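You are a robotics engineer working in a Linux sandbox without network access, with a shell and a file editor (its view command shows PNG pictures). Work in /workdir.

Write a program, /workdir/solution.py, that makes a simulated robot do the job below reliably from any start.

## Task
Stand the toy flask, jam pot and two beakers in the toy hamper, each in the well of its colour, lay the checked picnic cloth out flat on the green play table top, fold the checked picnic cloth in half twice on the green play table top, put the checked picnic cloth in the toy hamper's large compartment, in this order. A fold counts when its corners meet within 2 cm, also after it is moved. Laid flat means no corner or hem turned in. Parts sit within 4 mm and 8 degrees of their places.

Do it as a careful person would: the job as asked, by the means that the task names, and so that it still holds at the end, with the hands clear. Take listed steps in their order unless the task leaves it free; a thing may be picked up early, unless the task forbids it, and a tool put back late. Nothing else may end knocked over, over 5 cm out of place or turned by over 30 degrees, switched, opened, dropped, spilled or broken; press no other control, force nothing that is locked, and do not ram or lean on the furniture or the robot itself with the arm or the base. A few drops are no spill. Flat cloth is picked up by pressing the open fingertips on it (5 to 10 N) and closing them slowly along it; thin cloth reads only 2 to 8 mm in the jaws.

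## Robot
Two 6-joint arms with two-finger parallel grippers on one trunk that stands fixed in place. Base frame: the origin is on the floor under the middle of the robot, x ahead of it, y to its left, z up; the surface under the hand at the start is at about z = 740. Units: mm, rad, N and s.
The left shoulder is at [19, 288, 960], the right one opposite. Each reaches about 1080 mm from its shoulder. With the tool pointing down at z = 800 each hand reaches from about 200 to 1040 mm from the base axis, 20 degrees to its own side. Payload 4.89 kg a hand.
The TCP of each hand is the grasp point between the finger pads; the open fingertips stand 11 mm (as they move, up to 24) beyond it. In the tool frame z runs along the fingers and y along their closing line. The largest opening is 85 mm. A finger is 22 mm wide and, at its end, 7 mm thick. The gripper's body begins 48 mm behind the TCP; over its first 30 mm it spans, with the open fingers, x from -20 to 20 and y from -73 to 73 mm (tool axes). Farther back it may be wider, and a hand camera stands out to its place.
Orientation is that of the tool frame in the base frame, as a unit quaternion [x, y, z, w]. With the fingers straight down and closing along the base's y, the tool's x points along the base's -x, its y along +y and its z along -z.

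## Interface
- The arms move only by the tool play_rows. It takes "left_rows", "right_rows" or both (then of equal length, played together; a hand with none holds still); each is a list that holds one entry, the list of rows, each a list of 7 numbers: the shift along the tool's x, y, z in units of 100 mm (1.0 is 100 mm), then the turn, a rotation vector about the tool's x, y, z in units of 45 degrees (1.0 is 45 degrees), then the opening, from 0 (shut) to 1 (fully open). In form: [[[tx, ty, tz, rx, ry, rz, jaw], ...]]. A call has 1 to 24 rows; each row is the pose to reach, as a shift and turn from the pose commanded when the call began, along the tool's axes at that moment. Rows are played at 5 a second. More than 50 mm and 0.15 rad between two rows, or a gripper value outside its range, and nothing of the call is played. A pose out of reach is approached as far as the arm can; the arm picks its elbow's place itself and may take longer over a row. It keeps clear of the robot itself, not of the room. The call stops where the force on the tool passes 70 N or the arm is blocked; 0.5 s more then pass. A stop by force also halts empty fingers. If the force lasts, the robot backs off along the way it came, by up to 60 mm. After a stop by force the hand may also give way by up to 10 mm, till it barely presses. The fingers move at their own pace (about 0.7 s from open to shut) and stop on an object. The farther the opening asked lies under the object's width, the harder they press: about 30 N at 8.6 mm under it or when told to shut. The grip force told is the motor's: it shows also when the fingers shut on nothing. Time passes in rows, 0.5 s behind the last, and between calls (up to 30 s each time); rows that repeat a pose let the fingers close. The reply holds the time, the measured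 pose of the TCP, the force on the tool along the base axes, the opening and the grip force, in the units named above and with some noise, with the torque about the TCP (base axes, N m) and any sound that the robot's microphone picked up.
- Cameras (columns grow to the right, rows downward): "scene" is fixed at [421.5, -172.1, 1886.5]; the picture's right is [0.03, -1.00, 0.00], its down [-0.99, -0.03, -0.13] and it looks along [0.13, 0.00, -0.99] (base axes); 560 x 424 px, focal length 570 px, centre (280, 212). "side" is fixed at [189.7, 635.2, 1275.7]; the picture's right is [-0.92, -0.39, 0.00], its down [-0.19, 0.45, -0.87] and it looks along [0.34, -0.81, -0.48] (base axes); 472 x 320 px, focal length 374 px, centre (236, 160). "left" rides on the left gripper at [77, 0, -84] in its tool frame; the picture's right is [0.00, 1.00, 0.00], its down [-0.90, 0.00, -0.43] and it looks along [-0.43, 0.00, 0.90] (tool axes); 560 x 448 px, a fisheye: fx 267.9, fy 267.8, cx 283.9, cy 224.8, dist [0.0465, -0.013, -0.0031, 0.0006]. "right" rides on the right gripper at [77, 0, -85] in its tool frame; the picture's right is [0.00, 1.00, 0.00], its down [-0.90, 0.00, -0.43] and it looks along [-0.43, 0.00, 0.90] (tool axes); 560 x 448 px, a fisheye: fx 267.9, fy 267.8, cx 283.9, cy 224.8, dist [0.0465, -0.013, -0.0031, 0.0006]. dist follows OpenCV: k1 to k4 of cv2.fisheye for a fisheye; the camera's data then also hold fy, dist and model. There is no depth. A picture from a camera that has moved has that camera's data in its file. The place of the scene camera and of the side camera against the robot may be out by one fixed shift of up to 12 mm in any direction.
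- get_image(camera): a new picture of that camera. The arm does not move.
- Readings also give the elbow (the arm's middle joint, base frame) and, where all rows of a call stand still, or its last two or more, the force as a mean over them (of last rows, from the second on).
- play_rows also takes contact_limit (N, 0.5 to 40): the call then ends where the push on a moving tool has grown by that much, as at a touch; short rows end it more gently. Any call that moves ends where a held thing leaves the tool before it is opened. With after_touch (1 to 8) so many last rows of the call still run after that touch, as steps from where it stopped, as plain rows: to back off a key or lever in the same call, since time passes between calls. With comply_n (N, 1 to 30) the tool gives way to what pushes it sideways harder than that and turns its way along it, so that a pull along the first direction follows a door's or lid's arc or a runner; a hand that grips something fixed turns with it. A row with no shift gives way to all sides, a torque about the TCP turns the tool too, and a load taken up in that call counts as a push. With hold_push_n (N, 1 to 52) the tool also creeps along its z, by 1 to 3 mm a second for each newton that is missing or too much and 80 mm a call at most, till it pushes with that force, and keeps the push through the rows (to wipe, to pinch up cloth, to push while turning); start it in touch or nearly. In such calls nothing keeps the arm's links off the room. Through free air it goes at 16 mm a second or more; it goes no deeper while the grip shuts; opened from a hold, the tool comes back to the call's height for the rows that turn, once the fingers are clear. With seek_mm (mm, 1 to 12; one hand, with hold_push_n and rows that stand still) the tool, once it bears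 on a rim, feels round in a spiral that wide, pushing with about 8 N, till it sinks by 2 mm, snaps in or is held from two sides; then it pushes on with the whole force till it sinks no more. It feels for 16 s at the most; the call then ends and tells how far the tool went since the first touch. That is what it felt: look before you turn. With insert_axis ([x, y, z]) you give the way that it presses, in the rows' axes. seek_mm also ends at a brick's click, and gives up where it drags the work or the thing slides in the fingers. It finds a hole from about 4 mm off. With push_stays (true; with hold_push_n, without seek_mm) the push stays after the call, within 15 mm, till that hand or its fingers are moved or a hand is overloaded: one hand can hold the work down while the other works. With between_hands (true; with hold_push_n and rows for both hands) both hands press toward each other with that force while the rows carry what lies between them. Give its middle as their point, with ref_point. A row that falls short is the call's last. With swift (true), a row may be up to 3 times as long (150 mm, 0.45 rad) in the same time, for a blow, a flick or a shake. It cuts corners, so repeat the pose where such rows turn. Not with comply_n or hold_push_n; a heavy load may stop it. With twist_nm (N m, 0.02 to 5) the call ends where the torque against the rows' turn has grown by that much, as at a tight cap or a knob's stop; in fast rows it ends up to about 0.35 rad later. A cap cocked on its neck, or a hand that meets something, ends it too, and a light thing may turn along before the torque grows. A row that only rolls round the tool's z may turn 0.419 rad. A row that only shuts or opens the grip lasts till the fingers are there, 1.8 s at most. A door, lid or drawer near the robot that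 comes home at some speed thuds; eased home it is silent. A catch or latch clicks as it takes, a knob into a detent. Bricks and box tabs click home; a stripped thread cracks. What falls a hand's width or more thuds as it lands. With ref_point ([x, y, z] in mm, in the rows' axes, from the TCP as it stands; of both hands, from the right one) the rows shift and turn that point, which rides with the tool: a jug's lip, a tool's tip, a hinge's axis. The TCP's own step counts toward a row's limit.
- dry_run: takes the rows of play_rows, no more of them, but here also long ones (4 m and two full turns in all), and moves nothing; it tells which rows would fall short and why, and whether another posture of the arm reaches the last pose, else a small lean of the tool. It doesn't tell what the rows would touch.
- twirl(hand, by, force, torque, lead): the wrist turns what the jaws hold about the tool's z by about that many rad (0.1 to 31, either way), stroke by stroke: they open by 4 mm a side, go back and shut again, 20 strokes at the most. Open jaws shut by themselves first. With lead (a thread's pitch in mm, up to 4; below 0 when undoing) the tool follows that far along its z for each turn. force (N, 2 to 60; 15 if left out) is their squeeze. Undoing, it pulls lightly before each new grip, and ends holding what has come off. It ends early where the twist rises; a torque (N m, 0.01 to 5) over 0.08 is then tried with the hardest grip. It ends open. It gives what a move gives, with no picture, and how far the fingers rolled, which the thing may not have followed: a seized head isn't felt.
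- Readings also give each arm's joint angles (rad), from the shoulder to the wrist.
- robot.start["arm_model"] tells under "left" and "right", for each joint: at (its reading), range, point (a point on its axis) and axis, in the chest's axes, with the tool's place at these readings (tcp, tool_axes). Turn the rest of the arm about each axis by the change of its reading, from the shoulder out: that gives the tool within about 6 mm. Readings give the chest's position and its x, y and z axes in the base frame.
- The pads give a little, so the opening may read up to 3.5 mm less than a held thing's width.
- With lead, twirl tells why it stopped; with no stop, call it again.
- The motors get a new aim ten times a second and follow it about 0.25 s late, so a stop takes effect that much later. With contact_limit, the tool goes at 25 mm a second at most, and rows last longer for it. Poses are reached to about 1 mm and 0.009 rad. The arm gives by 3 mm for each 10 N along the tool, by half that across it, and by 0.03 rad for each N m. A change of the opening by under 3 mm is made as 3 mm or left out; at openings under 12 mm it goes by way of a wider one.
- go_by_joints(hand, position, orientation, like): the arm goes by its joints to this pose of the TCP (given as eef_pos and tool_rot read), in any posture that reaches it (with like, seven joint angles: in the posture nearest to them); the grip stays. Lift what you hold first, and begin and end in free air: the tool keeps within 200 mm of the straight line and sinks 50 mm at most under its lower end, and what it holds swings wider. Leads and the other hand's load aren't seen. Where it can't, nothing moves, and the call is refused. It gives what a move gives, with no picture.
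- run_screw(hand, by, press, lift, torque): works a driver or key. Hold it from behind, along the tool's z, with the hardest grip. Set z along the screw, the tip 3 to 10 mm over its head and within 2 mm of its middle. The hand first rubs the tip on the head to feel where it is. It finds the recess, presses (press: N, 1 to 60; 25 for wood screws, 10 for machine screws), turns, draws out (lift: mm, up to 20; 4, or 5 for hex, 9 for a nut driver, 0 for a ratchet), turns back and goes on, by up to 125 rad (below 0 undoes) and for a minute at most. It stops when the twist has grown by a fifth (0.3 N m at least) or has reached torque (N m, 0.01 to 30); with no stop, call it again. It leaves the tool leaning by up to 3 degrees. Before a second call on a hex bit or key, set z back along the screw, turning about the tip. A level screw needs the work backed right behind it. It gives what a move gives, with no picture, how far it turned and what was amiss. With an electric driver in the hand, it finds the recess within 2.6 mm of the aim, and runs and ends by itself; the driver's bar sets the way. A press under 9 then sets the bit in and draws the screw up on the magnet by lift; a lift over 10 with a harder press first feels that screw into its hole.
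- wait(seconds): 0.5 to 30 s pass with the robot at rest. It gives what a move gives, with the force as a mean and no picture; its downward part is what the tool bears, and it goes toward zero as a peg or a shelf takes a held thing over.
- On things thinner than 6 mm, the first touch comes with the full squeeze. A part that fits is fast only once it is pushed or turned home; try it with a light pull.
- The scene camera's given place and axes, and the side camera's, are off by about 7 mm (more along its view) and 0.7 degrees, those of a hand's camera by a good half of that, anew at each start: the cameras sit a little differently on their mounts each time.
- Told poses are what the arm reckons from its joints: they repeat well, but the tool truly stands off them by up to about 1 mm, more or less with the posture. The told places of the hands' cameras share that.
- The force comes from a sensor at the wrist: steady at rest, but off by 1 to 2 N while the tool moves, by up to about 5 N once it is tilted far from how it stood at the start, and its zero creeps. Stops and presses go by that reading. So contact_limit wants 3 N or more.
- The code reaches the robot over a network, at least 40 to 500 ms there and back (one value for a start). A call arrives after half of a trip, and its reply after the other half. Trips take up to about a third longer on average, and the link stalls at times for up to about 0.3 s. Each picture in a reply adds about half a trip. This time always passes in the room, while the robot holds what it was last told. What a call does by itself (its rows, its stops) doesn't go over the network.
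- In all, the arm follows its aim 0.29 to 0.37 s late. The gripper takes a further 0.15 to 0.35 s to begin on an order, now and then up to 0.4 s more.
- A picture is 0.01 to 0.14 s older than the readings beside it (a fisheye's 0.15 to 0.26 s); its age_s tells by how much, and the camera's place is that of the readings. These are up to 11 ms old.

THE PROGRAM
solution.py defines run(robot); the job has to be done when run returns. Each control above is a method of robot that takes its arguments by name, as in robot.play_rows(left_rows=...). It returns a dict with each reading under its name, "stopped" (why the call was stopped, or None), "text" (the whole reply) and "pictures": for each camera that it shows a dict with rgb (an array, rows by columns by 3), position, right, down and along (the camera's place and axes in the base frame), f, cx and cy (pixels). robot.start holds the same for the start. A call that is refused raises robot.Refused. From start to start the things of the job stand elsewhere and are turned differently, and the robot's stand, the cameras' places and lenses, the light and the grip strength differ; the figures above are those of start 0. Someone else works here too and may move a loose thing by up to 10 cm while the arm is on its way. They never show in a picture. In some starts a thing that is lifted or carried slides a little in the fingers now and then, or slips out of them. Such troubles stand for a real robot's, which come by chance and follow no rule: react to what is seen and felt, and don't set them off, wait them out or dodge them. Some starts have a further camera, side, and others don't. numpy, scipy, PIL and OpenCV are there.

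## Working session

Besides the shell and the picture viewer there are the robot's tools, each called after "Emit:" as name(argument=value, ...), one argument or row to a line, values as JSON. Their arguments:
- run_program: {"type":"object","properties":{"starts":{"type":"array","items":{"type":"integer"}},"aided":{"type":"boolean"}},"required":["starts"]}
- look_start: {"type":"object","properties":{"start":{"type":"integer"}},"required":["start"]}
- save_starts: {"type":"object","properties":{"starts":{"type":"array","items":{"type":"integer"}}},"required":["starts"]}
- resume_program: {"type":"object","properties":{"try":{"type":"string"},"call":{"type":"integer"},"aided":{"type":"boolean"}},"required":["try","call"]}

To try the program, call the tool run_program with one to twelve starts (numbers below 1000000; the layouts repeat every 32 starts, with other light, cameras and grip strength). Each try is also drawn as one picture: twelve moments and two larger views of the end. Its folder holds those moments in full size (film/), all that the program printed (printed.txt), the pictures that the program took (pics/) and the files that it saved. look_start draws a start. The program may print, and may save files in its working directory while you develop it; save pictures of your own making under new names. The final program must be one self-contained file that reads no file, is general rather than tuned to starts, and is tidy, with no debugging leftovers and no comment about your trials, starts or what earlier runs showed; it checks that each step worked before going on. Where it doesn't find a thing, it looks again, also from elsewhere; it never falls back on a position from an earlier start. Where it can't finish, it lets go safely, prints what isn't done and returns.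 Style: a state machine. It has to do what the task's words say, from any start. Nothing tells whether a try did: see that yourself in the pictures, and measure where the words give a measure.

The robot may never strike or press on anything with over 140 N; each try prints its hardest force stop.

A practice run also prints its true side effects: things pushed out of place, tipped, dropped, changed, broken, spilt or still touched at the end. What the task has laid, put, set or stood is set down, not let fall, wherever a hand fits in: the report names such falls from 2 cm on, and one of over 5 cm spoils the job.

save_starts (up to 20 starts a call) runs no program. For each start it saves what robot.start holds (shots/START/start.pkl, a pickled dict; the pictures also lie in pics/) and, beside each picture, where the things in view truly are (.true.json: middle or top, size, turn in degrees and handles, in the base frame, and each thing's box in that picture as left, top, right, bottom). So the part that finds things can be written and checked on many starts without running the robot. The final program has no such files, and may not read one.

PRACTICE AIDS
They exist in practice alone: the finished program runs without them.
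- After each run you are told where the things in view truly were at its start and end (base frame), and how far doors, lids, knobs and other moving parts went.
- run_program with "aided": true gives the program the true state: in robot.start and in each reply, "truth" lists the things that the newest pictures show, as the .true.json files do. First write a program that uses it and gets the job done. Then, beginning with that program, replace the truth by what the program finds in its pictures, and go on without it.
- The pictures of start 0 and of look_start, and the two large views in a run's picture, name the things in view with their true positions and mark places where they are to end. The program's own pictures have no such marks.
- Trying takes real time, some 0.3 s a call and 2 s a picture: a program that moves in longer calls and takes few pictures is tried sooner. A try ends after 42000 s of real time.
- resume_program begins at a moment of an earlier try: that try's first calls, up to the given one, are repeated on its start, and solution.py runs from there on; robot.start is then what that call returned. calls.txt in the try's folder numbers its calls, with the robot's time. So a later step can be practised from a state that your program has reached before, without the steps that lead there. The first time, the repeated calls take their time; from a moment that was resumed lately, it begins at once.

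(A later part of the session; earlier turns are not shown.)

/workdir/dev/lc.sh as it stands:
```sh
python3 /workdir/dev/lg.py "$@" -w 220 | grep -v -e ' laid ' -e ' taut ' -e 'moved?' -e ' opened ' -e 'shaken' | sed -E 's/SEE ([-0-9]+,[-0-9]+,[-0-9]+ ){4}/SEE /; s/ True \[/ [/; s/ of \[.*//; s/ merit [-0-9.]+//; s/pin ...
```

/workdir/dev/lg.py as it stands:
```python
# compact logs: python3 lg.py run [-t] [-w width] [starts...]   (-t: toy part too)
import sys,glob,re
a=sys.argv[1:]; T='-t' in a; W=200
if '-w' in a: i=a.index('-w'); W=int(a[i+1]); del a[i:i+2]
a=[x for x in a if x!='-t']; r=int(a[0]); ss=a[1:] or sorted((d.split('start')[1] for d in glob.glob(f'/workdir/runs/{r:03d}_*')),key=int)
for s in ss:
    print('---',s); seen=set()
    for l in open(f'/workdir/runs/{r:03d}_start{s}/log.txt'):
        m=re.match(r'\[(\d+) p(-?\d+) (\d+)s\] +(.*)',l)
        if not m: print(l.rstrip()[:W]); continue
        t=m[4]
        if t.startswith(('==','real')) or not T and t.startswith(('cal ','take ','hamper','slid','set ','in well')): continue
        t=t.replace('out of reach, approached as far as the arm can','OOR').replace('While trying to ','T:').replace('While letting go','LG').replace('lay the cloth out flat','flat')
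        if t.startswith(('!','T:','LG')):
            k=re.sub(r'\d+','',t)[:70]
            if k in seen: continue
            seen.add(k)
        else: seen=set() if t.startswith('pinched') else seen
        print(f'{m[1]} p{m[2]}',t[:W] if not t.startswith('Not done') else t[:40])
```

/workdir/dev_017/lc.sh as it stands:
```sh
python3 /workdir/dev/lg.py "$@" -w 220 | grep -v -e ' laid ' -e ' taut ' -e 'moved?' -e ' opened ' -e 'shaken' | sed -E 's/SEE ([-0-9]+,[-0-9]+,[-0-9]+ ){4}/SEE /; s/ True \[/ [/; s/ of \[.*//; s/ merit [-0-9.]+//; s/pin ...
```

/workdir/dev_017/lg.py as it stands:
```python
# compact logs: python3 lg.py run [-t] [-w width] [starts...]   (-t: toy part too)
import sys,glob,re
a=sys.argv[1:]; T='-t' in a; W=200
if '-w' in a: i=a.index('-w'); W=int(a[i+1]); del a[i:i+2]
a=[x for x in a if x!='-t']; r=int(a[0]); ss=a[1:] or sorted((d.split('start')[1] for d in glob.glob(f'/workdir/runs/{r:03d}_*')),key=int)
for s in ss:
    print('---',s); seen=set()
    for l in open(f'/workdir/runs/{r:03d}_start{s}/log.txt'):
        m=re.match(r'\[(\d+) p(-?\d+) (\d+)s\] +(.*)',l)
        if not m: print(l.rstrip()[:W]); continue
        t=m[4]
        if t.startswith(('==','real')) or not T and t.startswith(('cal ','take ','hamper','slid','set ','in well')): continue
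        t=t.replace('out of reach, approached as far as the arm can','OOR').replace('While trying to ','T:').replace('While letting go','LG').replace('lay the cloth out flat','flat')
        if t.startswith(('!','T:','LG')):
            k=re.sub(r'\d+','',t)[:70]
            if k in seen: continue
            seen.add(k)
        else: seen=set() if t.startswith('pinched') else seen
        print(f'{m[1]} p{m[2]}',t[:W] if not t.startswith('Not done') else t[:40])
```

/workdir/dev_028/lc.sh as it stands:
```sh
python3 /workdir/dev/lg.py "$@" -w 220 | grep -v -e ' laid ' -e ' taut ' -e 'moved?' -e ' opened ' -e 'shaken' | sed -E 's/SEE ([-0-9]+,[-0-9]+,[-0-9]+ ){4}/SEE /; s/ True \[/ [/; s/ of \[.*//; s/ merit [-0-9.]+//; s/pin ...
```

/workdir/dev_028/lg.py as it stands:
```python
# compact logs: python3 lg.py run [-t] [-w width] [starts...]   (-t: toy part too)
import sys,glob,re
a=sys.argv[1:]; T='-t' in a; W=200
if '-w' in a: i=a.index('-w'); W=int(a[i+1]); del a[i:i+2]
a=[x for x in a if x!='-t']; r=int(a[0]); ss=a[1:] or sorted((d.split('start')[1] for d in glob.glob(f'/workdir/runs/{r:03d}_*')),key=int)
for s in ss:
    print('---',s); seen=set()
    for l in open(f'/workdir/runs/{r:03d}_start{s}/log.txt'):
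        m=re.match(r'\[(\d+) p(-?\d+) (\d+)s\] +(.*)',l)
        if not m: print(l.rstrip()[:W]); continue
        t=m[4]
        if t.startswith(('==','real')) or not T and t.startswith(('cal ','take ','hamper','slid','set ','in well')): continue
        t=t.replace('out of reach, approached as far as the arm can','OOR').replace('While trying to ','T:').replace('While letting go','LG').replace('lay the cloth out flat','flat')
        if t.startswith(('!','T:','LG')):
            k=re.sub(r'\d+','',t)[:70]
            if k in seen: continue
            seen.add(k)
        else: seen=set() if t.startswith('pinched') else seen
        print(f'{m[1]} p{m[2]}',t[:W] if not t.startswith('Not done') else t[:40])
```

```bash
cd /workdir; cat dev/p5_plan.py
```

```text
# ---------------------------------------------------------------------------------------- planning

Site = namedtuple("Site", "point outward cost")
Grip = namedtuple("Grip", "pose outward cost")


class Plan(namedtuple("Plan", "grips carry lay swing goal cost")):
    """How the cloth is gripped, and the stations that carry it and lay it down, turned by the swing."""

    @property
    def poses(self):
        return {hand: grip.pose for hand, grip in self.grips.items()}


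class Room:
    """What the arms have to keep clear of, and poses and ways that do so."""

    SPARE = 4.0
    LEANS = np.arange(-0.8, 0.81, 0.1)

    def __init__(self, table, hamper):
        self.table, self.hamper = table, hamper
        self.loose, self.stood = {}, []

    def in_well(self, toy):
        return Sighting(toy, at(self.hamper.world(toy.well), HAMPER_FLOOR_Z + toy.height / 2), UP)

    def slack(self, hand, pose):
        """How far the arm is, in this pose, from its limits and from anything in the room."""
        posture = Posture(hand, pose)
        balls, index = posture.balls, np.arange(len(Posture.RADII))
        (x, y), z = np.moveaxis(self.table.local(balls), -1, 0), balls[..., 2]
        gaps = [TABLE_HALF[0] + GAP_TO_BACK_WALL - x,
                TABLE_HALF[1] + y + np.where(z - Posture.RADII > SILL_Z, GAP_TO_SIDE_WALL, GAP_TO_SILL),
                np.where(index < Posture.FINGERTIPS, np.inf, z - TABLE_Z),
                np.where(index < Posture.HAND_AND_WRIST, balls[..., 0] - CHEST_FRONT_X, np.inf)]
        local = self.hamper.local(balls)
        blocks = [(norm(np.maximum(np.abs(local - middle) - half, 0)), HAMPER_RIM_Z) for middle, half in HAMPER_WALLS]
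        for thing in [*self.loose.values(), *map(self.in_well, self.stood)]:
            toy = thing.toy
            radius, rise = (toy.radius, toy.height / 2) if thing.upright else (toy.height / 2, toy.radius)
            blocks.append((np.maximum(norm((balls - thing.middle)[..., :2]) - radius, 0), thing.middle[2] + rise))
        gaps += [np.hypot(beside, np.maximum(z - top, 0)) for beside, top in blocks]
        return np.minimum(posture.slack, np.min(np.min(gaps, axis=0) - Posture.RADII, axis=-1))

    def reaching(self, hand, pose):
        """The pose, leaned no more than it takes to reach it and clear the walls."""
        if self.slack(hand, pose) >= 2 * self.SPARE:
            return pose
        leaned = pose.but(lean=pose.lean + self.extra_leans(hand, pose.tip))
        return leaned[np.argmax(np.minimum(self.slack(hand, leaned), 2 * self.SPARE))]

    def extra_leans(self, hand, point):
        away = bearing(point - ARM_BASE[hand])
        ways = heading(np.array([away, self.table.yaw - np.pi / 4, self.table.yaw - np.pi / 2, away + np.pi]))
        return (np.arange(0.0, 1.21, 0.1)[:, None, None] * ways).reshape(-1, 2)

    def viewpoint(self, target, distance, yaw=0.1, aslant=0.1):
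        """A pose from which the right hand's camera sees the target."""
        poses = Pose(target, yaw, self.extra_leans(RIGHT, target))
        poses = poses.shifted(-poses.rot @ (distance * unit([-aslant, 0.0, 1.0]) + CAMERA_MOUNT))
        return poses[np.argmax(np.minimum(self.slack(RIGHT, poses), 2 * self.SPARE))]

    def is_clear(self, poses, stations):
        """Whether the way through the stations is free; arms that start in a tight spot may not go deeper."""
        path = path_through(poses, [{}, *stations], 25.0)
        gap = gap_between(*(Posture(hand, path[hand]).balls for hand in HANDS)) - self.SPARE
        slacks = [gap, *(self.slack(hand, path[hand]) for hand in HANDS)]
        return all(slack.min() >= min(0.0, slack[0] - 2) for slack in slacks)

    def way(self, poses, goals, height):
        """Stations that take the hands up, across at the height and down to their goals without meeting."""
        park = {hand: {hand: PARKED[hand].but(opening=poses[hand].opening)} for hand in HANDS}
        single = {hand: {hand: goals[hand]} if hand in goals else {} for hand in HANDS}
        for legs in ([goals], [single[RIGHT], single[LEFT]], [single[LEFT], single[RIGHT]],
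                     [park[LEFT], single[RIGHT], single[LEFT]], [park[RIGHT], single[LEFT], single[RIGHT]],
                     [{**park[LEFT], **park[RIGHT]}, goals]):
            now, stations = dict(poses), []
            for leg in filter(None, legs):
                for part in (0.0, 0.5, 1.0):
                    between = {hand: Pose(*Pose.split(now[hand].numbers * (1 - part) + goal.numbers * part))
                               for hand, goal in leg.items()}
                    stations.append({hand: self.reaching(hand, pose.shifted(UP * max(height - pose.tip[2], 0)))
                                     for hand, pose in between.items()})
                stations.append(leg)
                now.update(leg)
            if self.is_clear(poses, stations):
                return stations
        return None

    def level_poses(self, hand, point, yaw, opening):
        """Poses whose level jaws touch down at the point, and a cost for each: endless where it isn't free."""
        leans = self.LEANS[:, None] * heading(yaw)
        ahead, rise = 8 * unit(leans) * ramp(norm(leans), 0.0, 0.2)[:, None], FINGER_HALF_WIDTH * np.sin(norm(leans))
        poses = Pose(point + at(ahead, rise), yaw, leans, opening)
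        return poses, np.where(self.slack(hand, poses) >= self.SPARE, norm(leans) + norm(leans) ** 2, np.inf)

    def side_by_side(self, choices):
        """The cheapest poses, out of each hand's choices, that keep clear of each other, and their cost."""
        costs = sum(np.ix_(*(cost for _, cost in choices.values())))
        if len(choices) == 2 and np.isfinite(costs.min()):
            one, other = (Posture(hand, poses).balls for hand, (poses, _) in choices.items())
            costs = np.where(gap_between(one[:, None], other) >= 4 * self.SPARE, costs, np.inf)
        best = np.unravel_index(costs.argmin(), costs.shape)
        return {hand: poses[index] for (hand, (poses, _)), index in zip(choices.items(), best)}, costs.min()

    def grips(self, sites, opening):
        """The ways for the hands to pinch, each at one of its sites, cheapest first."""
        choices = {hand: [] for hand in sites}
        for hand in sites:
            for site, flip in product(sites[hand], (-0.5, 0.5)):
                away = bearing(site.point - ARM_BASE[hand])
                yaw = away + wrap(site.outward + flip * np.pi - away)
                poses, costs = self.level_poses(hand, site.point, yaw, opening)
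                if np.isfinite(costs.min()) and self.table.beyond(TABLE_HALF, site.point) < -18:
                    choices[hand].append((site, (poses, costs + site.cost + 0.02 * abs(yaw - away))))
        ways = []
        for chosen in product(*choices.values()):
            poses, cost = self.side_by_side({hand: choice for hand, (_, choice) in zip(sites, chosen)})
            if np.isfinite(cost):
                ways.append({hand: Grip(poses[hand], site.outward, cost / len(sites))
                             for hand, (site, _) in zip(sites, chosen)})
        return sorted(ways, key=lambda way: sum(grip.cost for grip in way.values()))

    def places(self, hold, tips):
        """Frames, each with a cost, in which the cloth fits on the table and the tips reach, now and next time."""
        origins = Map(self.table, TABLE_HALF, 12.0).points[..., :2].reshape(-1, 1, 2)
        border, places = np.vstack([spaced(np.array(hold.footprint), 30.0), hold.footprint]), []
        for yaw in self.table.yaw + np.radians(hold.headings if hold.dip else np.arange(-180, 180, 15)):
            points = origins + rotated(border, yaw)
            crowding = np.maximum(self.table.beyond(TABLE_HALF - 30, points), -self.hamper.beyond(HAMPER_HALF + 45, points))
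            cost = (np.maximum(crowding.max(axis=1), 0) / 24) ** 3 + 0.25 * abs(wrap(yaw - hold.lead))
            cost += norm(points.mean(axis=1) - HANDY_PLACE) / 500
            cost += 2 * ramp(norm(origins + rotated(hold.next_grips, yaw) - ARM_BASE[LEFT][:2]).min(axis=1), 930, 1030)
            for (hand, tip), back in product(tips.items(), (0,) if hold.dip else (0, hold.slope[0][0])):
                spots = origins[:, 0] + rotated(tip - (back, 0), yaw)
                distance, (x, y) = norm(spots - ARM_BASE[hand][:2]), self.table.local(spots).T
                cost += 0.3 * ramp(distance, 950, 1090) if back else ramp(distance, 900, 1050)
                cost[(distance > (1090 if back else 1040)) | (x > TABLE_HALF[0] - 45) | (y < 70 - TABLE_HALF[1])] = np.inf
            for _ in range(3):
                best = cost.argmin()
                places.append((cost[best], Frame(origins[best, 0], yaw)))
                cost[norm(origins[:, 0] - origins[best]) < 20] = np.inf
        return [place for place in places if place[0] < 6]

    def track(self, goal, hold, tips):
        """The frames and heights that held cloth is drawn through to the goal.

        With a dip, the free hem first hangs below the table's near edge, which combs it backward.
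        """
        if not hold.dip:
            return [(Frame(goal.world((-back, 0)), goal.yaw), height) for back, height in hold.slope]
        landing = [(back, height) for back, height in hold.slope if height < hold.dip]
        track = self.track(goal, Hold(landing, 0), tips)
        while self.table.local(track[0][0].world(tips))[:, 0].max() > -TABLE_HALF[0] - 40:
            (origin, yaw), _ = track[0]
            bend = np.clip(self.table.yaw - yaw, -0.12, 0.12)
            track.insert(0, (Frame(origin - 20 * heading(yaw + bend / 2), yaw + bend), hold.dip))
        return [(track[0][0], hold.slope[0][1]), *track[:-len(landing):3], *track[-len(landing):]]

    def carrying(self, grips, start, goal, hold):
        """The plan that takes the pinched cloth from the start frame to the goal frame, or None."""
        spots = {hand: start.local(grip.pose.tip) for hand, grip in grips.items()}
        wide = {hand: hold.widened(spot) for hand, spot in spots.items()}
        track, floor = self.track(goal, hold, list(wide.values())), floor_under(goal.origin, self.hamper)
        first, top = track[0]
        first_swing = wrap(first.yaw - start.yaw)
        swing = first_swing + goal.yaw - first.yaw
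        choices = {}
        for hand, grip in grips.items():
            yaw = grip.pose.yaw + swing
            poses = Pose(at(goal.world(wide[hand]), floor + track[-1][1] + FINGER_HALF_WIDTH * np.sin(np.abs(self.LEANS))),
                         yaw, self.LEANS[:, None] * heading(yaw), 0.0)
            cost = 0.5 * norm(poses.lean) + 0.6 * norm(poses.lean - rotated(grip.pose.lean, swing))
            opened = poses.but(opening=44.0).shifted(at(hold.stroke * heading(grip.outward + swing), 0))
            choices[hand] = poses, np.where(np.minimum(self.slack(hand, poses), self.slack(hand, opened)) >= 1, cost, np.inf)
        ends, cost = self.side_by_side(choices)
        if np.isinf(cost):
            return None

        def station(frame, tips, height, part=1.0):
            turned = frame.yaw - first.yaw + first_swing
            return {hand: self.reaching(hand, Pose(
                at(frame.world(tips[hand]), floor + height), grip.pose.yaw + turned,
                rotated(grip.pose.lean * (1 - part) + rotated(ends[hand].lean, -swing) * part, turned), 0.0))
                for hand, grip in grips.items()}

        carry = [station(Frame(start.origin + (first.origin - start.origin) * part, first.yaw - first_swing * (1 - part)),
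                         spots, top, part) for part in np.linspace(0, 1, 5)]
        lay = [station(frame, wide, height) for frame, height in track[:-1]] + [ends]
        if not self.is_clear({**PARKED, **{hand: grip.pose for hand, grip in grips.items()}}, carry + lay):
            return None
        return Plan(grips, carry, lay, swing, goal, cost)

    def plan(self, ways, start, places, hold):
        """The cheapest plan out of the ways to grip and the places to lay the cloth, or None."""
        tries = []
        for grips, (cost, goal) in product(ways, places):
            swing = wrap(goal.yaw - start.yaw)
            line = bearing(grips[RIGHT].pose.tip - grips[LEFT].pose.tip) + swing if len(grips) == 2 else -1.0
            rolls = [bearing(goal.origin - ARM_BASE[hand][:2]) - grip.pose.yaw - swing for hand, grip in grips.items()]
            if -2.6 < line < 0.6 and np.max(np.abs(rolls)) < np.pi:
                tries.append((cost + sum(grip.cost for grip in grips.values()) + 0.1 * abs(swing), grips, goal))
        best, failures = None, Counter()
        for cost, grips, goal in sorted(tries, key=lambda entry: entry[0]):
            if best and cost > best.cost - 0.15 or sum(failures.values()) > 160:
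                break
            if failures[id(grips)] < 12 and failures[id(goal)] < 4:
                plan = self.carrying(grips, start, goal, hold)
                if plan and (not best or cost + plan.cost < best.cost):
                    best = plan._replace(cost=cost + plan.cost)
                failures.update((id(grips), id(goal)))
        return best

    def plan_on_table(self, ways, start, hold):
        """The cheapest plan that lays the cloth on the table: over its edge, else down a long or a short slope."""
        plans, plain = [], hold._replace(dip=0.0)
        kinds = [(plain, 1.5), (plain._replace(slope=np.array(hold.slope) * (0.82, 1.0)), 2.0)]
        for kind, cost in [(hold, 0.0), *kinds] if hold.dip else [(kind, cost - 1.5) for kind, cost in kinds]:
            if ways and not any(plan.cost < cost + 1.0 for plan in plans):
                tips = {hand: hold.widened(start.local(grip.pose.tip)) for hand, grip in ways[0].items()}
                plan = self.plan(ways, start, self.places(kind, tips), kind)
                plans += [plan._replace(cost=plan.cost + cost)] if plan else []
        return min(plans, key=lambda plan: plan.cost, default=None)


class Hold(namedtuple("Hold", "slope stroke footprint next_grips lead widen dip headings",
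                      defaults=((), [(0, 0)], 0.0, 0.0, 0.0, (0, 15)))):
    """How held cloth comes down, in a frame at the held corner, hem or fold with x the way that it is drawn.

    The slope lists the tips' distances back from the end and their heights. The hands move apart by widen
    before it, and outward by the stroke as they open. The lead is the heading that suits best.
    """

    def widened(self, tip):
        return tip + (0, np.sign(tip[1]) * self.widen / 2)


HANDY_PLACE = np.array([620.0, -100.0])
LANDING = [(30, 38), (-10, 30), (0, 6)]
CORNER_HOLD = Hold([(410, 380), *LANDING], 27, [(20, 0), (-260, 100), (-390, 0), (-260, -100)], [(-45, 0)], 2.0)
PACK_HOLD = Hold([(100, 145), (100, 88), (70, 66), (30, 36), (0, 8)], 0)


def hem_hold(span, widen, surer_side):
    """Both hands on one edge. Unless they are a side's length apart, some cloth lies beyond the less sure corner."""
    skew = np.arccos(min(CLOTH_SIDE / span, 1.0))
    beyond = 0.8 * (CLOTH_SIDE * (np.cos(skew) + np.sin(skew)) - span)
    left, right = (span / 2 + (beyond if way * surer_side < 0 else 0.0) for way in (1, -1))
    front, back = 30, 30 - CLOTH_SIDE * np.cos(skew)
    footprint = np.array([(front, -span / 2), (front, span / 2), (back, left), (back, -right)])
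    return Hold([(310, 290), (300, 245), (160, 125), *LANDING], 27, footprint, side_middles(footprint), 0.0, widen, 120.0)


def fold_hold(width):
    footprint = np.array([(5, -width / 2), (5, width / 2), (-CLOTH_SIDE / 2, width / 2), (-CLOTH_SIDE / 2, -width / 2)])
    next_grips = side_middles(footprint)[::2] if width > 0.75 * CLOTH_SIDE else footprint[:2] - (30, 0)
    return Hold([(200, 150), (200, 124), (140, 98), (60, 48), (0, 5)], 0, footprint, next_grips, dip=65.0)


def corner_sites(cloth, corner, hamper, lead):
    """Where to pinch with both fingertips on the cloth next to a corner: across either edge, or along the middle."""
    middle, sites = unit(corner.sides.sum(axis=0)), []
    for inward in (*(unit(middle - side * (side @ middle)) for side in corner.sides), middle):
        if inward is middle:
            spots, cost = corner.point + np.arange(PAR["inset"] + 8, PAR["inset"] + 24, 3)[:, None] * middle, 0.5 * ramp(corner.angle, 0.9, 1.4)
        else:
            along = unit(middle - inward * (inward @ middle))
            spots, cost = corner.point + PAR["inset"] * inward + np.arange(12, 40, 3)[:, None] * along, 0.0
        for index, spot in enumerate(spots):
            if cloth.depth(spot + 21 * inward) > 7 and cloth.depth(spot - 21 * inward) > 3:
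                cost += 0.12 * index + 0.4 * (1 + inward @ heading(lead))
                sites.append(Site(at(spot, floor_under(spot, hamper) + 5), bearing(-inward), cost))
                break
    return sites
```

```bash
cd /workdir; sh dev/lc.sh 28 0 1 2 3 4 5 | cut -c1-260
```

```text
--- 0
0 p-1 PAR {'w0': 34.0, 'push': 12, 'inset': 36.0, 'w2': 33.0, 'w3': 36.0}
75 p26 SEE open 0.23 top 59 sh 0.24 [155 205 155 205.] unev 93.1 |  CHOSE [(1, 89, 1.0)] d 0 cost 0.5 swing 0.1 lead 119 out [45] |  pin [(11.8, 8.1)] 1.5
93 p30 SEE open 0.4 top 36 sh 0.42 [333 169 333 169.] unev 92.9 |  CHOSE [('-', 79, 0.8), ('-', 107, 0.4)] d 309 cost 1.0 swing -0.7 lead 0 out [-31, -16] |  pin [(11.5, 9.5), (12.9, 7.7)] 1.9 4.4 |  str True 309 336 [2.2, 2.2]
116 p35 SEE open 0.44 top 30 sh 0.47 [277 260 277 260.] unev 174.8 |  CHOSE [(1, 76, 0.0), (2, 90, 1.0)] d 262 cost 3.1 swing 2.3 lead -90 out [2, -65] |  pin [(11.8, 8.0), (12.9, 8.1)] 0.0 7.8 |  pin [(11.5, 7.9)] 3.0 |  str True 232 336 [1.9, 2.2]
145 p40 SEE open 0.46 top 39 sh 0.47 [276 241 276 241.] unev 161.0 |  CHOSE [(3, 55, 0.0), (2, 99, 0.8)] d 273 cost 0.5 swing -0.1 lead 0 out [-4, 54] |  pin [(11.8, 6.9), (12.6, 8.0)] 1.9 3.3 |  str True 227 336 [3.3, 1.9]
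168 p45 SEE open 0.7 top 28 sh 0.74 [206 291 242 258.] unev 23.0
--- 1
0 p-1 PAR {'w0': 34.0, 'push': 7, 'inset': 45.0, 'w2': 33.0, 'w3': 36.0}
60 p25 SEE open 0.26 top 62 sh 0.27 [229 146 229 146.] unev 44.0 |  CHOSE [('-', 97, 0.8)] d 0 cost 0.8 swing -2.1 lead 119 out [41] |  pin [(11.7, 5.6)] 2.1
79 p29 SEE open 0.54 top 29 sh 0.57 [268 262 268 262.] unev 93.8 |  CHOSE [(3, 80, 0.9), ('-', 107, 0.6)] d 284 cost 1.9 swing -1.2 lead 0 out [-2, 41] |  pin [(11.1, 6.7), (11.1, 6.7)] 2.1 0.3 |  pin [(12.0, 6.8)] 2.7
101 p33 SEE open 0.46 top 27 sh 0.49 [241 252 241 252.] unev 122.9 |  CHOSE [('-', 93, 1.0), (3, 93, 1.0)] d 238 cost 3.4 swing -2.1 lead 0 out [-79, 84] |  pin [(12.3, 7.1), (11.7, 6.8)] 2.4 2.4 |  str True 167 336 [2.4, 2.4]
128 p38 SEE open 0.64 top 23 sh 0.67 [266 293 204 212.] unev 20.7 |  CHOSE [(3, 81, 1.0), (0, 89, 1.0)] d 275 cost 3.3 swing 0.3 lead -90 out [4, -4] |  pin [(11.7, 8.4), (11.7, 7.1)] 2.1 2.1 |  str True 268 336 [2.1, 2.1]
152 p43 SEE open 0.96 top 14 sh 1.02 [295 300 291 280.] unev 5.2
152 p43 plan cost 0.4 swing 0.0 lead 0 [ 760 -256.] yaws [-1.6, 1.6] end leans [0.0, 0.0] |  pin [(11.7, 6.2), (10.5, 8.5)] 2.4 2.4
158 p46 pics 617,-396,1 619,-112,1 881,-110,1 880,-404,7 open 0.88 top 16
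161 p47 hung 538,-390,20 547,-120,33 554,-107,19 552,-398,19 open 0.11 top 164
165 p48 SEE open 0.49 top 14 sh 0.52 [297 149 294 143.] unev 4.6
165 p48 plan cost 1.4 swing -1.6 lead 0 [ 760 -184.] yaws [0.0, 0.0] end leans [0.0, 0.5] |  pin [(2.7, 6.5), (2.1, 8.4)] 2.1 2.1
171 p51 pics 617,-366,1 623,-129,2 622,-121,1 634,-393,1 open 0.46 top 17
174 p52 hung 530,-80,71 535,-111,22 630,-220,1 532,-254,-54 open 0.16 top 162
180 p54 SEE open 0.39 top 26 sh 0.41 [199 247 199 247.] unev 66.7
--- 2
0 p-1 PAR {'w0': 34.0, 'push': 7, 'inset': 36.0, 'w2': 54.0, 'w3': 54.0}
60 p25 SEE open 0.2 top 56 sh 0.22 [151 174 151 174.] unev 63.1 |  CHOSE [(1, 88, 1.0)] d 0 cost 0.5 swing -0.0 lead 135 out [45] |  pin [(11.6, 7.4)] 0.0 |  pin [(11.2, 9.0)] 1.6
81 p29 SEE open 0.44 top 34 sh 0.46 [359 154 359 154.] unev 82.5 |  CHOSE [(1, 75, 0.0), ('-', 161, 0.0)] d 304 cost 1.2 swing -1.1 lead 0 out [-28, 77] |  pin [(10.4, 6.5), (11.2, 7.4)] 1.6 2.8 |  str True 253 336 [2.0, 1.6]
105 p34 SEE open 0.62 top 28 sh 0.66 [262 276 262 276.] unev 105.5 |  CHOSE [(3, 85, 1.0), (0, 89, 1.0)] d 240 cost 2.5 swing 1.0 lead -75 out [-10, 2] |  pin [(11.2, 7.0), (10.4, 7.8)] 2.8 2.0 |  str True 257 336 [2.0, 2.8]
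128 p39 SEE open 0.83 top 27 sh 0.87 [260 265 261 301.] unev 13.4 |  pulled ['-', 2] 257 stroke 17
134 p41 SEE open 0.85 top 23 sh 0.90 [258 268 277 296.] unev 20.7 |  pulled [1, 0] 254 stroke 16
139 p42 SEE open 0.88 top 23 sh 0.93 [268 277 270 293.] unev 24.4
139 p42 unreached [[503.0, -369.0], [760.0, -333.0]] 68 Frame(origin=array([ 575., -185.]), yaw=0.0)
139 p42 T:draw the cloth's sides taut: a side of the cloth is out of the hands' reach
142 p43 SEE open 0.88 top 23 sh 0.93 [267 275 269 294.] unev 24.5 |  CHOSE [(1, 95, 1.0), (2, 86, 1.0)] d 294 cost 0.6 swing -1.8 lead 0 out [-2, 8] |  pin [(10.8, 7.6), (10.8, 6.8)] 2.0 1.6
156 p45 SEE open 0.85 top 15 sh 0.90 [270 298 237 293.] unev 5.6 |  pulled ['-', '-'] 225 stroke 29
162 p47 SEE open 0.87 top 15 sh 0.91 [267 291 253 295.] unev 6.7 |  pulled [3, '-'] 258 stroke 16
168 p49 SEE open 0.88 top 14 sh 0.91 [269 295 252 291.] unev 5.4
--- 3
0 p-1 PAR {'w0': 34.0, 'push': 12, 'inset': 45.0, 'w2': 33.0, 'w3': 54.0}
60 p25 SEE open 0.22 top 64 sh 0.24 [212 139 212 139.] unev 65.9 |  CHOSE [(3, 71, 0.5)] d 0 cost 1.1 swing 2.9 lead 119 out [0] |  pin [(11.5, 6.2)] 2.1
79 p29 SEE open 0.51 top 41 sh 0.56 [329 213 329 213.] unev 99.3 |  CHOSE [(3, 94, 1.0), ('-', 103, 0.8)] d 251 cost 0.4 swing -0.9 lead 0 out [1, 12] |  pin [(12.0, 8.4), (11.3, 9.0)] 2.8 2.1 |  str True 236 336 [2.1, 2.8]
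102 p34 SEE open 0.86 top 16 sh 0.93 [286 295 242 301.] unev 27.7 |  pulled ['-', '-'] 229 stroke 28
107 p35 SEE open 0.88 top 19 sh 0.94 [301 282 289 256.] unev 25.7 |  pulled ['-', 3] 246 stroke 16
112 p36 SEE open 0.88 top 17 sh 0.95 [300 280 296 250.] unev 21.0 |  pulled [1, '-'] 271 stroke 9
118 p37 SEE open 0.87 top 17 sh 0.92 [297 280 290 247.] unev 19.2 |  CHOSE [(1, 85, 1.0), (0, 86, 1.0)] d 296 cost 2.7 swing 1.6 lead -90 out [-2, 3] |  pin [(11.3, 11.4), (11.5, 9.2)] 2.3 2.3
131 p39 SEE open 0.88 top 29 sh 0.94 [299 290 293 250.] unev 20.5 |  pulled ['-', 0] 224 stroke 31
136 p40 SEE open 0.89 top 22 sh 0.94 [287 284 289 260.] unev 17.7 |  pulled [0, 1] 275 stroke 7
141 p41 SEE open 0.92 top 15 sh 0.97 [299 287 287 269.] unev 9.4 |  pulled [2, 3] 277 stroke 5
147 p43 SEE open 0.92 top 14 sh 0.98 [297 288 292 266.] unev 7.7 |  CHOSE [(2, 90, 1.0), (1, 87, 0.3)] d 288 cost 0.5 swing 0.1 lead 0 out [-11, -4] |  pin [(12.0, 7.8), (12.0, 8.8)] 3.7 2.1 |  str True 264 336 [2.1, 3.7]
166 p47 SEE open 0.81 top 22 sh 0.88 [255 281 271 280.] unev 12.1 |  pulled [0, 1] 244 stroke 21
173 p49 SEE open 0.83 top 19 sh 0.89 [274 276 263 276.] unev 11.0 |  pulled [2, '-'] 256 stroke 15
179 p51 SEE open 0.84 top 18 sh 0.91 [267 279 277 273.] unev 12.5 |  pulled [3, 0] 276 stroke 9
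185 p53 SEE open 0.85 top 18 sh 0.91 [267 276 274 283.] unev 13.6
--- 4
0 p-1 PAR {'w0': 34.0, 'push': 7, 'inset': 36.0, 'w2': 33.0, 'w3': 36.0}
60 p25 SEE open 0.23 top 76 sh 0.24 [228 145 228 145.] unev 79.4 |  CHOSE [(1, 88, 0.9)] d 0 cost 0.6 swing -0.0 lead 105 out [45] |  pin [(10.5, 6.3)] 1.5
79 p29 SEE open 0.43 top 33 sh 0.45 [374 135 374 135.] unev 62.2 |  CHOSE [(2, 55, 0.0), ('-', 173, 0.0)] d 310 cost 1.8 swing -0.5 lead 0 out [-6, 80] |  pin [(10.8, 7.4), (10.8, 7.5)] 3.3 3.3 |  str True 289 336 [2.1, 3.3]
102 p34 SEE open 0.49 top 23 sh 0.52 [374 192 374 192.] unev 115.1 |  CHOSE [(2, 85, 0.4), ('-', 156, 0.0)] d 318 cost 2.0 swing -0.2 lead 0 out [9, 15] |  pin [(10.8, 7.1), (9.9, 6.4)] 4.5 2.4 |  str False 336 336 [2.4, 1.5]
115 p37 T:flat: the hands do not hold one edge of the cloth
127 p39 SEE open 0.28 top 34 sh 0.30 [170 265 91 231.] unev 49.4 |  CHOSE [(0, 86, 1.0)] d 0 cost 1.0 swing 1.7 lead 105 out [46] |  pin [(10.8, 6.9)] 2.1
145 p43 SEE open 0.4 top 39 sh 0.41 [387 133 387 133.] unev 76.1 |  CHOSE [(0, 87, 1.0), ('-', 161, 0.0)] d 310 cost 1.9 swing -0.4 lead 0 out [-1, 42] |  pin [(10.5, 7.3), (10.8, 5.8)] 2.4 2.4 |  str True 290 336 [2.4, 2.4]
168 p48 SEE open 0.47 top 24 sh 0.50 [313 250 313 250.] unev 142.2
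--- 5
0 p-1 PAR {'w0': 34.0, 'push': 7, 'inset': 45.0, 'w2': 54.0, 'w3': 36.0}
66 p25 SEE open 0.21 top 63 sh 0.22 [166 159 166 159.] unev 52.3 |  CHOSE [(1, 90, 1.0)] d 0 cost 0.7 swing -0.2 lead 119 out [44] |  pin [(11.5, 7.9)] 1.7
85 p29 SEE open 0.41 top 24 sh 0.42 [371 150 371 150.] unev 77.1 |  CHOSE [(2, 59, 0.0), ('-', 135, 0.0)] d 299 cost 2.2 swing -0.7 lead 0 out [-5, 75] |  pin [(9.7, 6.9), (12.0, 7.9)] 2.1 0.0 |  pin [(9.7, 8.2)] 4.0 |  str True 243 336 [3.6, 2.1]
111 p34 SEE open 0.48 top 32 sh 0.51 [319 208 319 208.] unev 83.6 |  CHOSE [(0, 88, 1.0), (1, 93, 1.0)] d 294 cost 4.1 swing 0.9 lead -105 out [16, -12] |  pin [(10.5, 8.2), (10.5, 5.6)] 2.3 2.1
131 p38 SEE open 0.83 top 26 sh 0.87 [275 240 295 278.] unev 32.4 |  CHOSE [(2, 89, 1.0), ('-', 136, 0.0)] d 297 cost 1.6 swing -1.1 lead 0 out [-35, 10] |  pin [(10.7, 8.5), (10.5, 6.6)] 1.7 2.3 |  str True 243 336 [2.3, 1.7]
149 p41 SEE open 0.86 top 26 sh 0.92 [296 270 293 253.] unev 16.0
149 p41 unreached [[664.0, -499.0], [911.0, -457.0]] 0 Frame(origin=array([ 825., -285.]), yaw=0.0)
149 p41 T:draw the cloth's sides taut: a side of the cloth is out of the hands' reach
152 p42 SEE open 0.86 top 26 sh 0.91 [295 270 294 250.] unev 18.2 |  pulled [2, '-'] 254 stroke 23
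157 p43 SEE open 0.88 top 19 sh 0.93 [296 276 291 257.] unev 24.9 |  CHOSE [(1, 82, 1.0), (2, 84, 1.0)] d 255 cost 2.0 swing -1.5 lead 14 out [11, -2] |  pin [(11.1, 6.4), (11.1, 7.1)] 4.0 2.1 |  str True 246 336 [2.1, 3.6]
175 p46 SEE open 0.82 top 29 sh 0.86 [298 245 266 285.] unev 38.3
```

```bash
cd /workdir; sh dev/lc.sh 28 8 9 12 14 20 24 | cut -c1-260 | awk 'BEGIN{n=0} {if ($0 ~ /not in sight/) {n++; if (n>2) next}; print}' | head -120
```

```text
--- 8
0 p-1 PAR {'w0': 34.0, 'push': 12, 'inset': 36.0, 'w2': 33.0, 'w3': 54.0}
62 p25 SEE open 0.22 top 83 sh 0.26 [248 139 248 139.] unev 57.2 |  CHOSE [(1, 84, 0.8)] d 0 cost 0.5 swing 0.4 lead 119 out [47] |  pin [(10.4, 8.6)] 2.8
80 p29 SEE open 0.48 top 34 sh 0.51 [347 182 347 182.] unev 120.6 |  CHOSE [(1, 90, 0.1), ('-', 123, 0.0)] d 285 cost 0.8 swing -0.9 lead 0 out [-12, 97] |  pin [(10.8, 7.9), (11.6, 7.6)] 0.8 1.3
86 p30 T:flat: the cloth has slipped out of the jaws
98 p32 SEE open 0.5 top 26 sh 0.54 [328 205 328 205.] unev 95.8 |  CHOSE [('-', 152, 0.0), ('-', 116, 0.0)] d 249 cost 0.6 swing 0.9 lead 0 out [-4, 51] |  pin [(10.8, 7.6), (10.8, 8.3)] 1.5 2.0 |  str True 244 336 [2.0, 1.5]
121 p37 SEE open 0.75 top 21 sh 0.80 [300 273 300 273.] unev 92.3 |  CHOSE [(3, 89, 1.0), (0, 91, 1.0)] d 299 cost 2.3 swing 1.3 lead -90 out [3, -3] |  pin [(10.4, 8.0), (10.4, 8.8)] 0.0 2.0 |  pin [(10.8, 6.6)] 2.4
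137 p39 SEE open 0.88 top 28 sh 0.93 [295 247 289 280.] unev 18.8 |  pulled ['-', 2] 256 stroke 17
142 p40 SEE open 0.91 top 21 sh 0.97 [293 281 292 266.] unev 16.9 |  pulled [1, 0] 265 stroke 10
147 p41 SEE open 0.91 top 21 sh 0.97 [294 279 289 273.] unev 16.5 |  CHOSE [(2, 86, 1.0), (1, 101, 1.0)] d 292 cost 0.4 swing -1.5 lead 0 out [-3, 8] |  pin [(10.8, 7.4), (10.4, 8.6)] 1.3 2.0
151 p41 T:flat: the cloth has slipped out of the jaws
163 p43 SEE open 0.61 top 30 sh 0.66 [328 230 328 230.] unev 111.7
--- 9
0 p-1 PAR {'w0': 34.0, 'push': 7, 'inset': 45.0, 'w2': 33.0, 'w3': 54.0}
60 p25 SEE open 0.25 top 58 sh 0.28 [182 105 229 145.] unev 28.0 |  CHOSE [('-', 76, 0.9)] d 0 cost 0.7 swing -2.2 lead 119 out [51] |  pin [(11.5, 8.1)] 3.1
79 p29 SEE open 0.36 top 46 sh 0.39 [258 187 258 187.] unev 66.5 |  CHOSE [(1, 91, 1.0)] d 0 cost 0.7 swing 2.8 lead 119 out [-44] |  pin [(11.2, 8.1)] 2.4
100 p33 SEE open 0.41 top 37 sh 0.43 [362 131 362 131.] unev 61.8 |  CHOSE [(1, 81, 1.0), ('-', 147, 0.0)] d 297 cost 0.8 swing -0.7 lead 0 out [-9, 25] |  pin [(11.5, 7.6), (11.5, 7.6)] 0.0 2.4 |  pin [(11.9, 8.3)] 2.1 |  str True 274 336 [2.4, 2.1]
126 p38 SEE open 0.63 top 23 sh 0.68 [281 283 281 283.] unev 132.5 |  CHOSE [(0, 89, 1.0), (1, 74, 0.6)] d 284 cost 1.4 swing -2.0 lead 0 out [-58, 0] |  pin [(11.2, 8.6), (11.5, 7.1)] 2.4 2.1
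147 p42 SEE open 0.94 top 19 sh 1.00 [294 298 285 286.] unev 18.5 |  pulled [3, 2] 268 stroke 7
152 p43 SEE open 0.95 top 11 sh 1.01 [293 293 285 294.] unev 17.7 |  pulled [0, 3] 263 stroke 9
157 p44 SEE open 0.97 top 11 sh 1.01 [287 290 295 294.] unev 15.6 |  pulled [1, 0] 267 stroke 10
162 p45 SEE open 0.97 top 10 sh 1.01 [287 295 292 292.] unev 15.3
--- 12
0 p-1 PAR {'w0': 34.0, 'push': 7, 'inset': 36.0, 'w2': 54.0, 'w3': 36.0}
64 p27 SEE open 0.23 top 58 sh 0.23 [188 145 188 145.] unev 63.8 |  CHOSE [(3, 86, 0.9)] d 0 cost 1.0 swing -2.0 lead 150 out [-46] |  pin [(10.7, 8.4)] 2.1
83 p31 SEE open 0.53 top 32 sh 0.56 [303 167 305 164.] unev 27.5 |  CHOSE [(1, 94, 1.0), ('-', 131, 0.0)] d 298 cost 1.3 swing -0.5 lead 14 out [-21, 13] |  pin [(10.1, 7.6), (9.7, 6.7)] 2.1 0.0 |  pin [(9.2, 6.6)] 2.1 |  str True 282 336 [2.1, 2.1]
111 p36 SEE open 0.7 top 30 sh 0.76 [255 298 190 287.] unev 15.5 |  CHOSE [(0, 89, 1.0), (3, 115, 0.1)] d 295 cost 3.2 swing 0.2 lead -180 out [7, -31] |  pin [(10.5, 6.4), (10.5, 7.8)] 2.1 2.1 |  str True 260 336 [2.1, 2.1]
129 p39 SEE open 0.95 top 14 sh 1.01 [301 276 291 297.] unev 12.0 |  pulled [0, 1] 264 stroke 13
137 p41 SEE open 0.99 top 14 sh 1.03 [299 296 291 288.] unev 8.0
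137 p41 plan cost 0.5 swing -0.0 lead 0 [ 710 -306.] yaws [-1.5, -1.5] end leans [0.0, 0.0] |  pin [(10.1, 7.4), (9.7, 8.1)] 2.1 2.1
143 p44 pics 573,-455,1 835,-450,1 820,-155,10 563,-159,1 open 0.91 top 16
146 p45 hung 490,-453,16 493,-455,15 507,-167,24 495,-159,19 open 0.07 top 164
150 p46 SEE open 0.49 top 8 sh 0.53 [300 149 301 145.] unev 4.9
150 p46 plan cost 1.5 swing -1.6 lead 0 [ 710 -234.] yaws [0.0, 0.0] end leans [0.0, 0.5] |  pin [(3.1, 7.2), (3.1, 9.5)] 3.1 3.1
156 p49 pics 580,-422,2 592,-436,1 590,-175,1 589,-176,1 open 0.42 top 19
159 p50 hung 478,-161,45 482,-186,15 486,-176,16 493,-180,23 open 0.09 top 167
165 p52 SEE open 0.27 top 31 sh 0.28 [178 145 141 161.] unev 20.0
--- 14
0 p-1 PAR {'w0': 34.0, 'push': 12, 'inset': 45.0, 'w2': 33.0, 'w3': 36.0}
60 p25 SEE open 0.27 top 59 sh 0.29 [235 154 235 154.] unev 50.7 |  CHOSE [(3, 85, 1.0)] d 0 cost 1.5 swing -2.6 lead 135 out [47] |  pin [(9.6, 9.4)] 2.0
79 p29 SEE open 0.37 top 44 sh 0.39 [365 146 365 146.] unev 90.2 |  CHOSE [(1, 91, 1.0)] d 0 cost 1.2 swing 2.6 lead 119 out [44] |  pin [(10.9, 8.6)] 2.3
98 p33 SEE open 0.49 top 32 sh 0.52 [355 195 355 195.] unev 107.5 |  CHOSE [(1, 76, 0.7), ('-', 102, 0.9)] d 301 cost 5.0 swing -0.3 lead -180 out [3, -50] |  pin [(10.9, 9.3), (10.6, 8.8)] 2.0 2.3
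117 p37 SEE open 0.72 top 22 sh 0.76 [269 303 269 303.] unev 107.3 |  CHOSE [(1, 115, 0.1), (2, 84, 1.0)] d 264 cost 2.1 swing -1.3 lead 0 out [1, 17] |  pin [(10.6, 9.3), (10.9, 8.5)] 2.3 3.6 |  str True 235 336 [2.6, 2.3]
135 p40 SEE open 0.82 top 29 sh 0.88 [229 296 274 292.] unev 7.9 |  pulled ['-', 3] 222 stroke 30
141 p42 SEE open 0.83 top 28 sh 0.87 [296 272 289 229.] unev 10.3
141 p42 unreached [[803.0, -530.0], [790.0, -258.0]] 0 Frame(origin=array([ 725., -435.]), yaw=0.0)
141 p42 T:draw the cloth's sides taut: a side of the cloth is out of the hands' reach
144 p43 SEE open 0.83 top 28 sh 0.87 [296 272 291 229.] unev 11.3 |  pulled [1, '-'] 280 stroke 7
150 p45 SEE open 0.84 top 18 sh 0.88 [295 273 296 230.] unev 15.6 |  CHOSE [(3, 84, 1.0), ('-', 97, 1.0)] d 233 cost 3.9 swing 0.0 lead -180 out [0, 3] |  pin [(11.9, 8.5), (10.6, 7.4)] 2.0 2.0 |  str True 215 336 [2.0, 2.0]
168 p48 SEE open 0.75 top 23 sh 0.81 [261 275 245 259.] unev 14.2 |  pulled ['-', 0] 214 stroke 31
173 p49 SEE open 0.75 top 27 sh 0.79 [246 250 284 250.] unev 20.3 |  pulled ['-', '-'] 229 stroke 21
178 p50 SEE open 0.77 top 23 sh 0.81 [256 271 278 242.] unev 18.9 |  pulled [3, 2] 273 stroke 12
185 p51 SEE open 0.78 top 23 sh 0.82 [253 280 279 244.] unev 17.0
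185 p51 unreached [[777.0, -550.0], [740.0, -286.0]] 16 Frame(origin=array([ 725., -435.]), yaw=0.0)
185 p51 T:draw the cloth's sides taut: a side of the cloth is out of the hands' reach
188 p52 SEE open 0.78 top 23 sh 0.82 [254 280 279 244.] unev 18.2
--- 20
0 p-1 PAR {'w0': 34.0, 'push': 7, 'inset': 36.0, 'w2': 33.0, 'w3': 54.0}
64 p27 SEE open 0.19 top 80 sh 0.19 [200 129 200 129.] unev 67.2 |  CHOSE [(1, 89, 0.9)] d 0 cost 0.5 swing 0.1 lead 119 out [45] |  pin [(11.2, 8.1)] 1.7
68 p27 T:flat: the cloth has slipped out of the jaws
72 p28 SEE open 0.2 top 61 sh 0.20 [153 171 153 171.] unev 53.7 |  CHOSE [('-', 114, 0.2)] d 0 cost 0.7 swing 1.8 lead 105 out [-32] |  pin [(11.9, 7.8)] 2.0
92 p32 SEE open 0.33 top 44 sh 0.35 [328 130 328 130.] unev 78.4 |  CHOSE [('-', 78, 1.0), ('-', 146, 0.0)] d 302 cost 1.5 swing -0.4 lead 0 out [-24, 64] |  pin [(11.6, 7.5), (11.6, 7.1)] 2.0 2.0 |  str True 272 336 [2.0, 2.0]
115 p37 SEE open 0.48 top 23 sh 0.53 [351 195 351 195.] unev 90.8 |  CHOSE [(1, 99, 1.0), (2, 98, 1.0)] d 283 cost 2.5 swing 1.0 lead -90 out [16, -3] |  pin [(11.2, 7.4), (11.2, 7.9)] 2.4 2.4
135 p41 SEE open 0.98 top 15 sh 1.02 [297 287 293 293.] unev 7.5
135 p41 plan cost 0.3 swing -0.0 lead 0 [ 760 -206.] yaws [-1.5, 1.6] end leans [0.0, 0.0] |  pin [(11.2, 5.9), (11.2, 7.4)] 2.4 1.7
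141 p44 pics 868,-58,1 886,-349,1 620,-363,2 606,-76,15 open 0.89 top 16
144 p45 hung 550,-55,17 563,-342,17 547,-349,15 526,-69,18 open 0.1 top 163
148 p46 SEE open 0.49 top 17 sh 0.53 [145 301 152 297.] unev 16.1
148 p46 plan cost 1.3 swing -1.6 lead 0 [ 760 -134.] yaws [-0.0, -0.0] end leans [0.1, 0.4] |  pin [(3.1, 6.4), (4.1, 8.8)] 2.4 4.1
153 p48 pics 633,-64,1 635,-346,4 628,-335,6 629,-81,15 open 0.46 top 21
156 p49 hung 577,-121,1 527,-146,-24 528,-60,19 560,-68,21 open 0.1 top 162
164 p52 SEE open 0.3 top 28 sh 0.32 [179 158 145 192.] unev 42.3
--- 24
0 p-1 PAR {'w0': 34.0, 'push': 7, 'inset': 45.0, 'w2': 54.0, 'w3': 54.0}
60 p25 SEE open 0.21 top 66 sh 0.23 [158 154 144 140.] unev 29.8 |  CHOSE [(1, 87, 0.8)] d 0 cost 0.9 swing -0.4 lead 75 out [46] |  pin [(11.6, 5.5)] 2.0
78 p29 SEE open 0.38 top 37 sh 0.40 [138 341 138 341.] unev 66.0 |  CHOSE [(1, 72, 0.1), (3, 123, 0.0)] d 310 cost 2.9 swing -0.1 lead 0 out [-1, 40] |  pin [(11.6, 6.7), (11.2, 7.0)] 2.6 3.6 |  str True 287 336 [2.3, 2.3]
101 p34 SEE open 0.46 top 23 sh 0.49 [213 355 213 355.] unev 127.7 |  CHOSE [(1, 83, 1.0), (2, 94, 1.0)] d 243 cost 2.6 swing -1.9 lead 14 out [-35, 79] |  pin [(11.9, 7.0), (11.2, 6.6)] 1.7 1.3
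112 p36 ! 0.0 1.7 ['stopped in row 12 (left hand): the held thing left the tool
112 p36 T:flat: stopped in row 12 (left hand): the held thing left the tool
124 p38 SEE open 0.45 top 26 sh 0.48 [328 176 328 176.] unev 80.3 |  CHOSE [('-', 76, 0.0), ('-', 132, 0.0)] d 255 cost 1.2 swing -0.7 lead 14 out [2, 17] |  pin [(11.6, 7.8), (11.6, 7.0)] 0.7 2.3 |  str False 335 336 [2.3, 0.7]
138 p41 T:flat: the hands do not hold one edge of the cloth
150 p43 SEE open 0.58 top -706
152 p44 SEE open 0.58 top -706
154 p45 SEE open 0.58 top -706
156 p46 SEE open 0.58 top -706
158 p47 SEE open 0.58 top -706
158 p47 T:flat: the cloth is not in sight
161 p48 SEE open 0.58 top -706
163 p49 SEE open 0.58 top -706
165 p50 SEE open 0.58 top -706
167 p51 SEE open 0.58 top -706
169 p52 SEE open 0.58 top -706
172 p53 SEE open 0.58 top -706
174 p54 SEE open 0.58 top -706
176 p55 SEE open 0.58 top -706
178 p56 SEE open 0.58 top -706
180 p57 SEE open 0.58 top -706
183 p58 SEE open 0.58 top -706
185 p59 SEE open 0.58 top -706
187 p60 SEE open 0.58 top -706
189 p61 SEE open 0.58 top -706
191 p62 SEE open 0.58 top -706
194 p63 SEE open 0.58 top -706
196 p64 SEE open 0.58 top -706
198 p65 SEE open 0.58 top -706
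200 p66 SEE open 0.58 top -706
202 p67 SEE open 0.58 top -706
205 p68 SEE open 0.58 top -706
207 p69 SEE open 0.58 top -706
209 p70 SEE open 0.58 top -706
211 p71 SEE open 0.58 top -706
213 p72 SEE open 0.58 top -706
216 p73 SEE open 0.58 top -706
218 p74 SEE open 0.58 top -706
220 p75 SEE open 0.58 top -706
222 p76 SEE open 0.58 top -706
224 p77 SEE open 0.58 top -706
227 p78 SEE open 0.58 top -706
229 p79 SEE open 0.58 top -706
```

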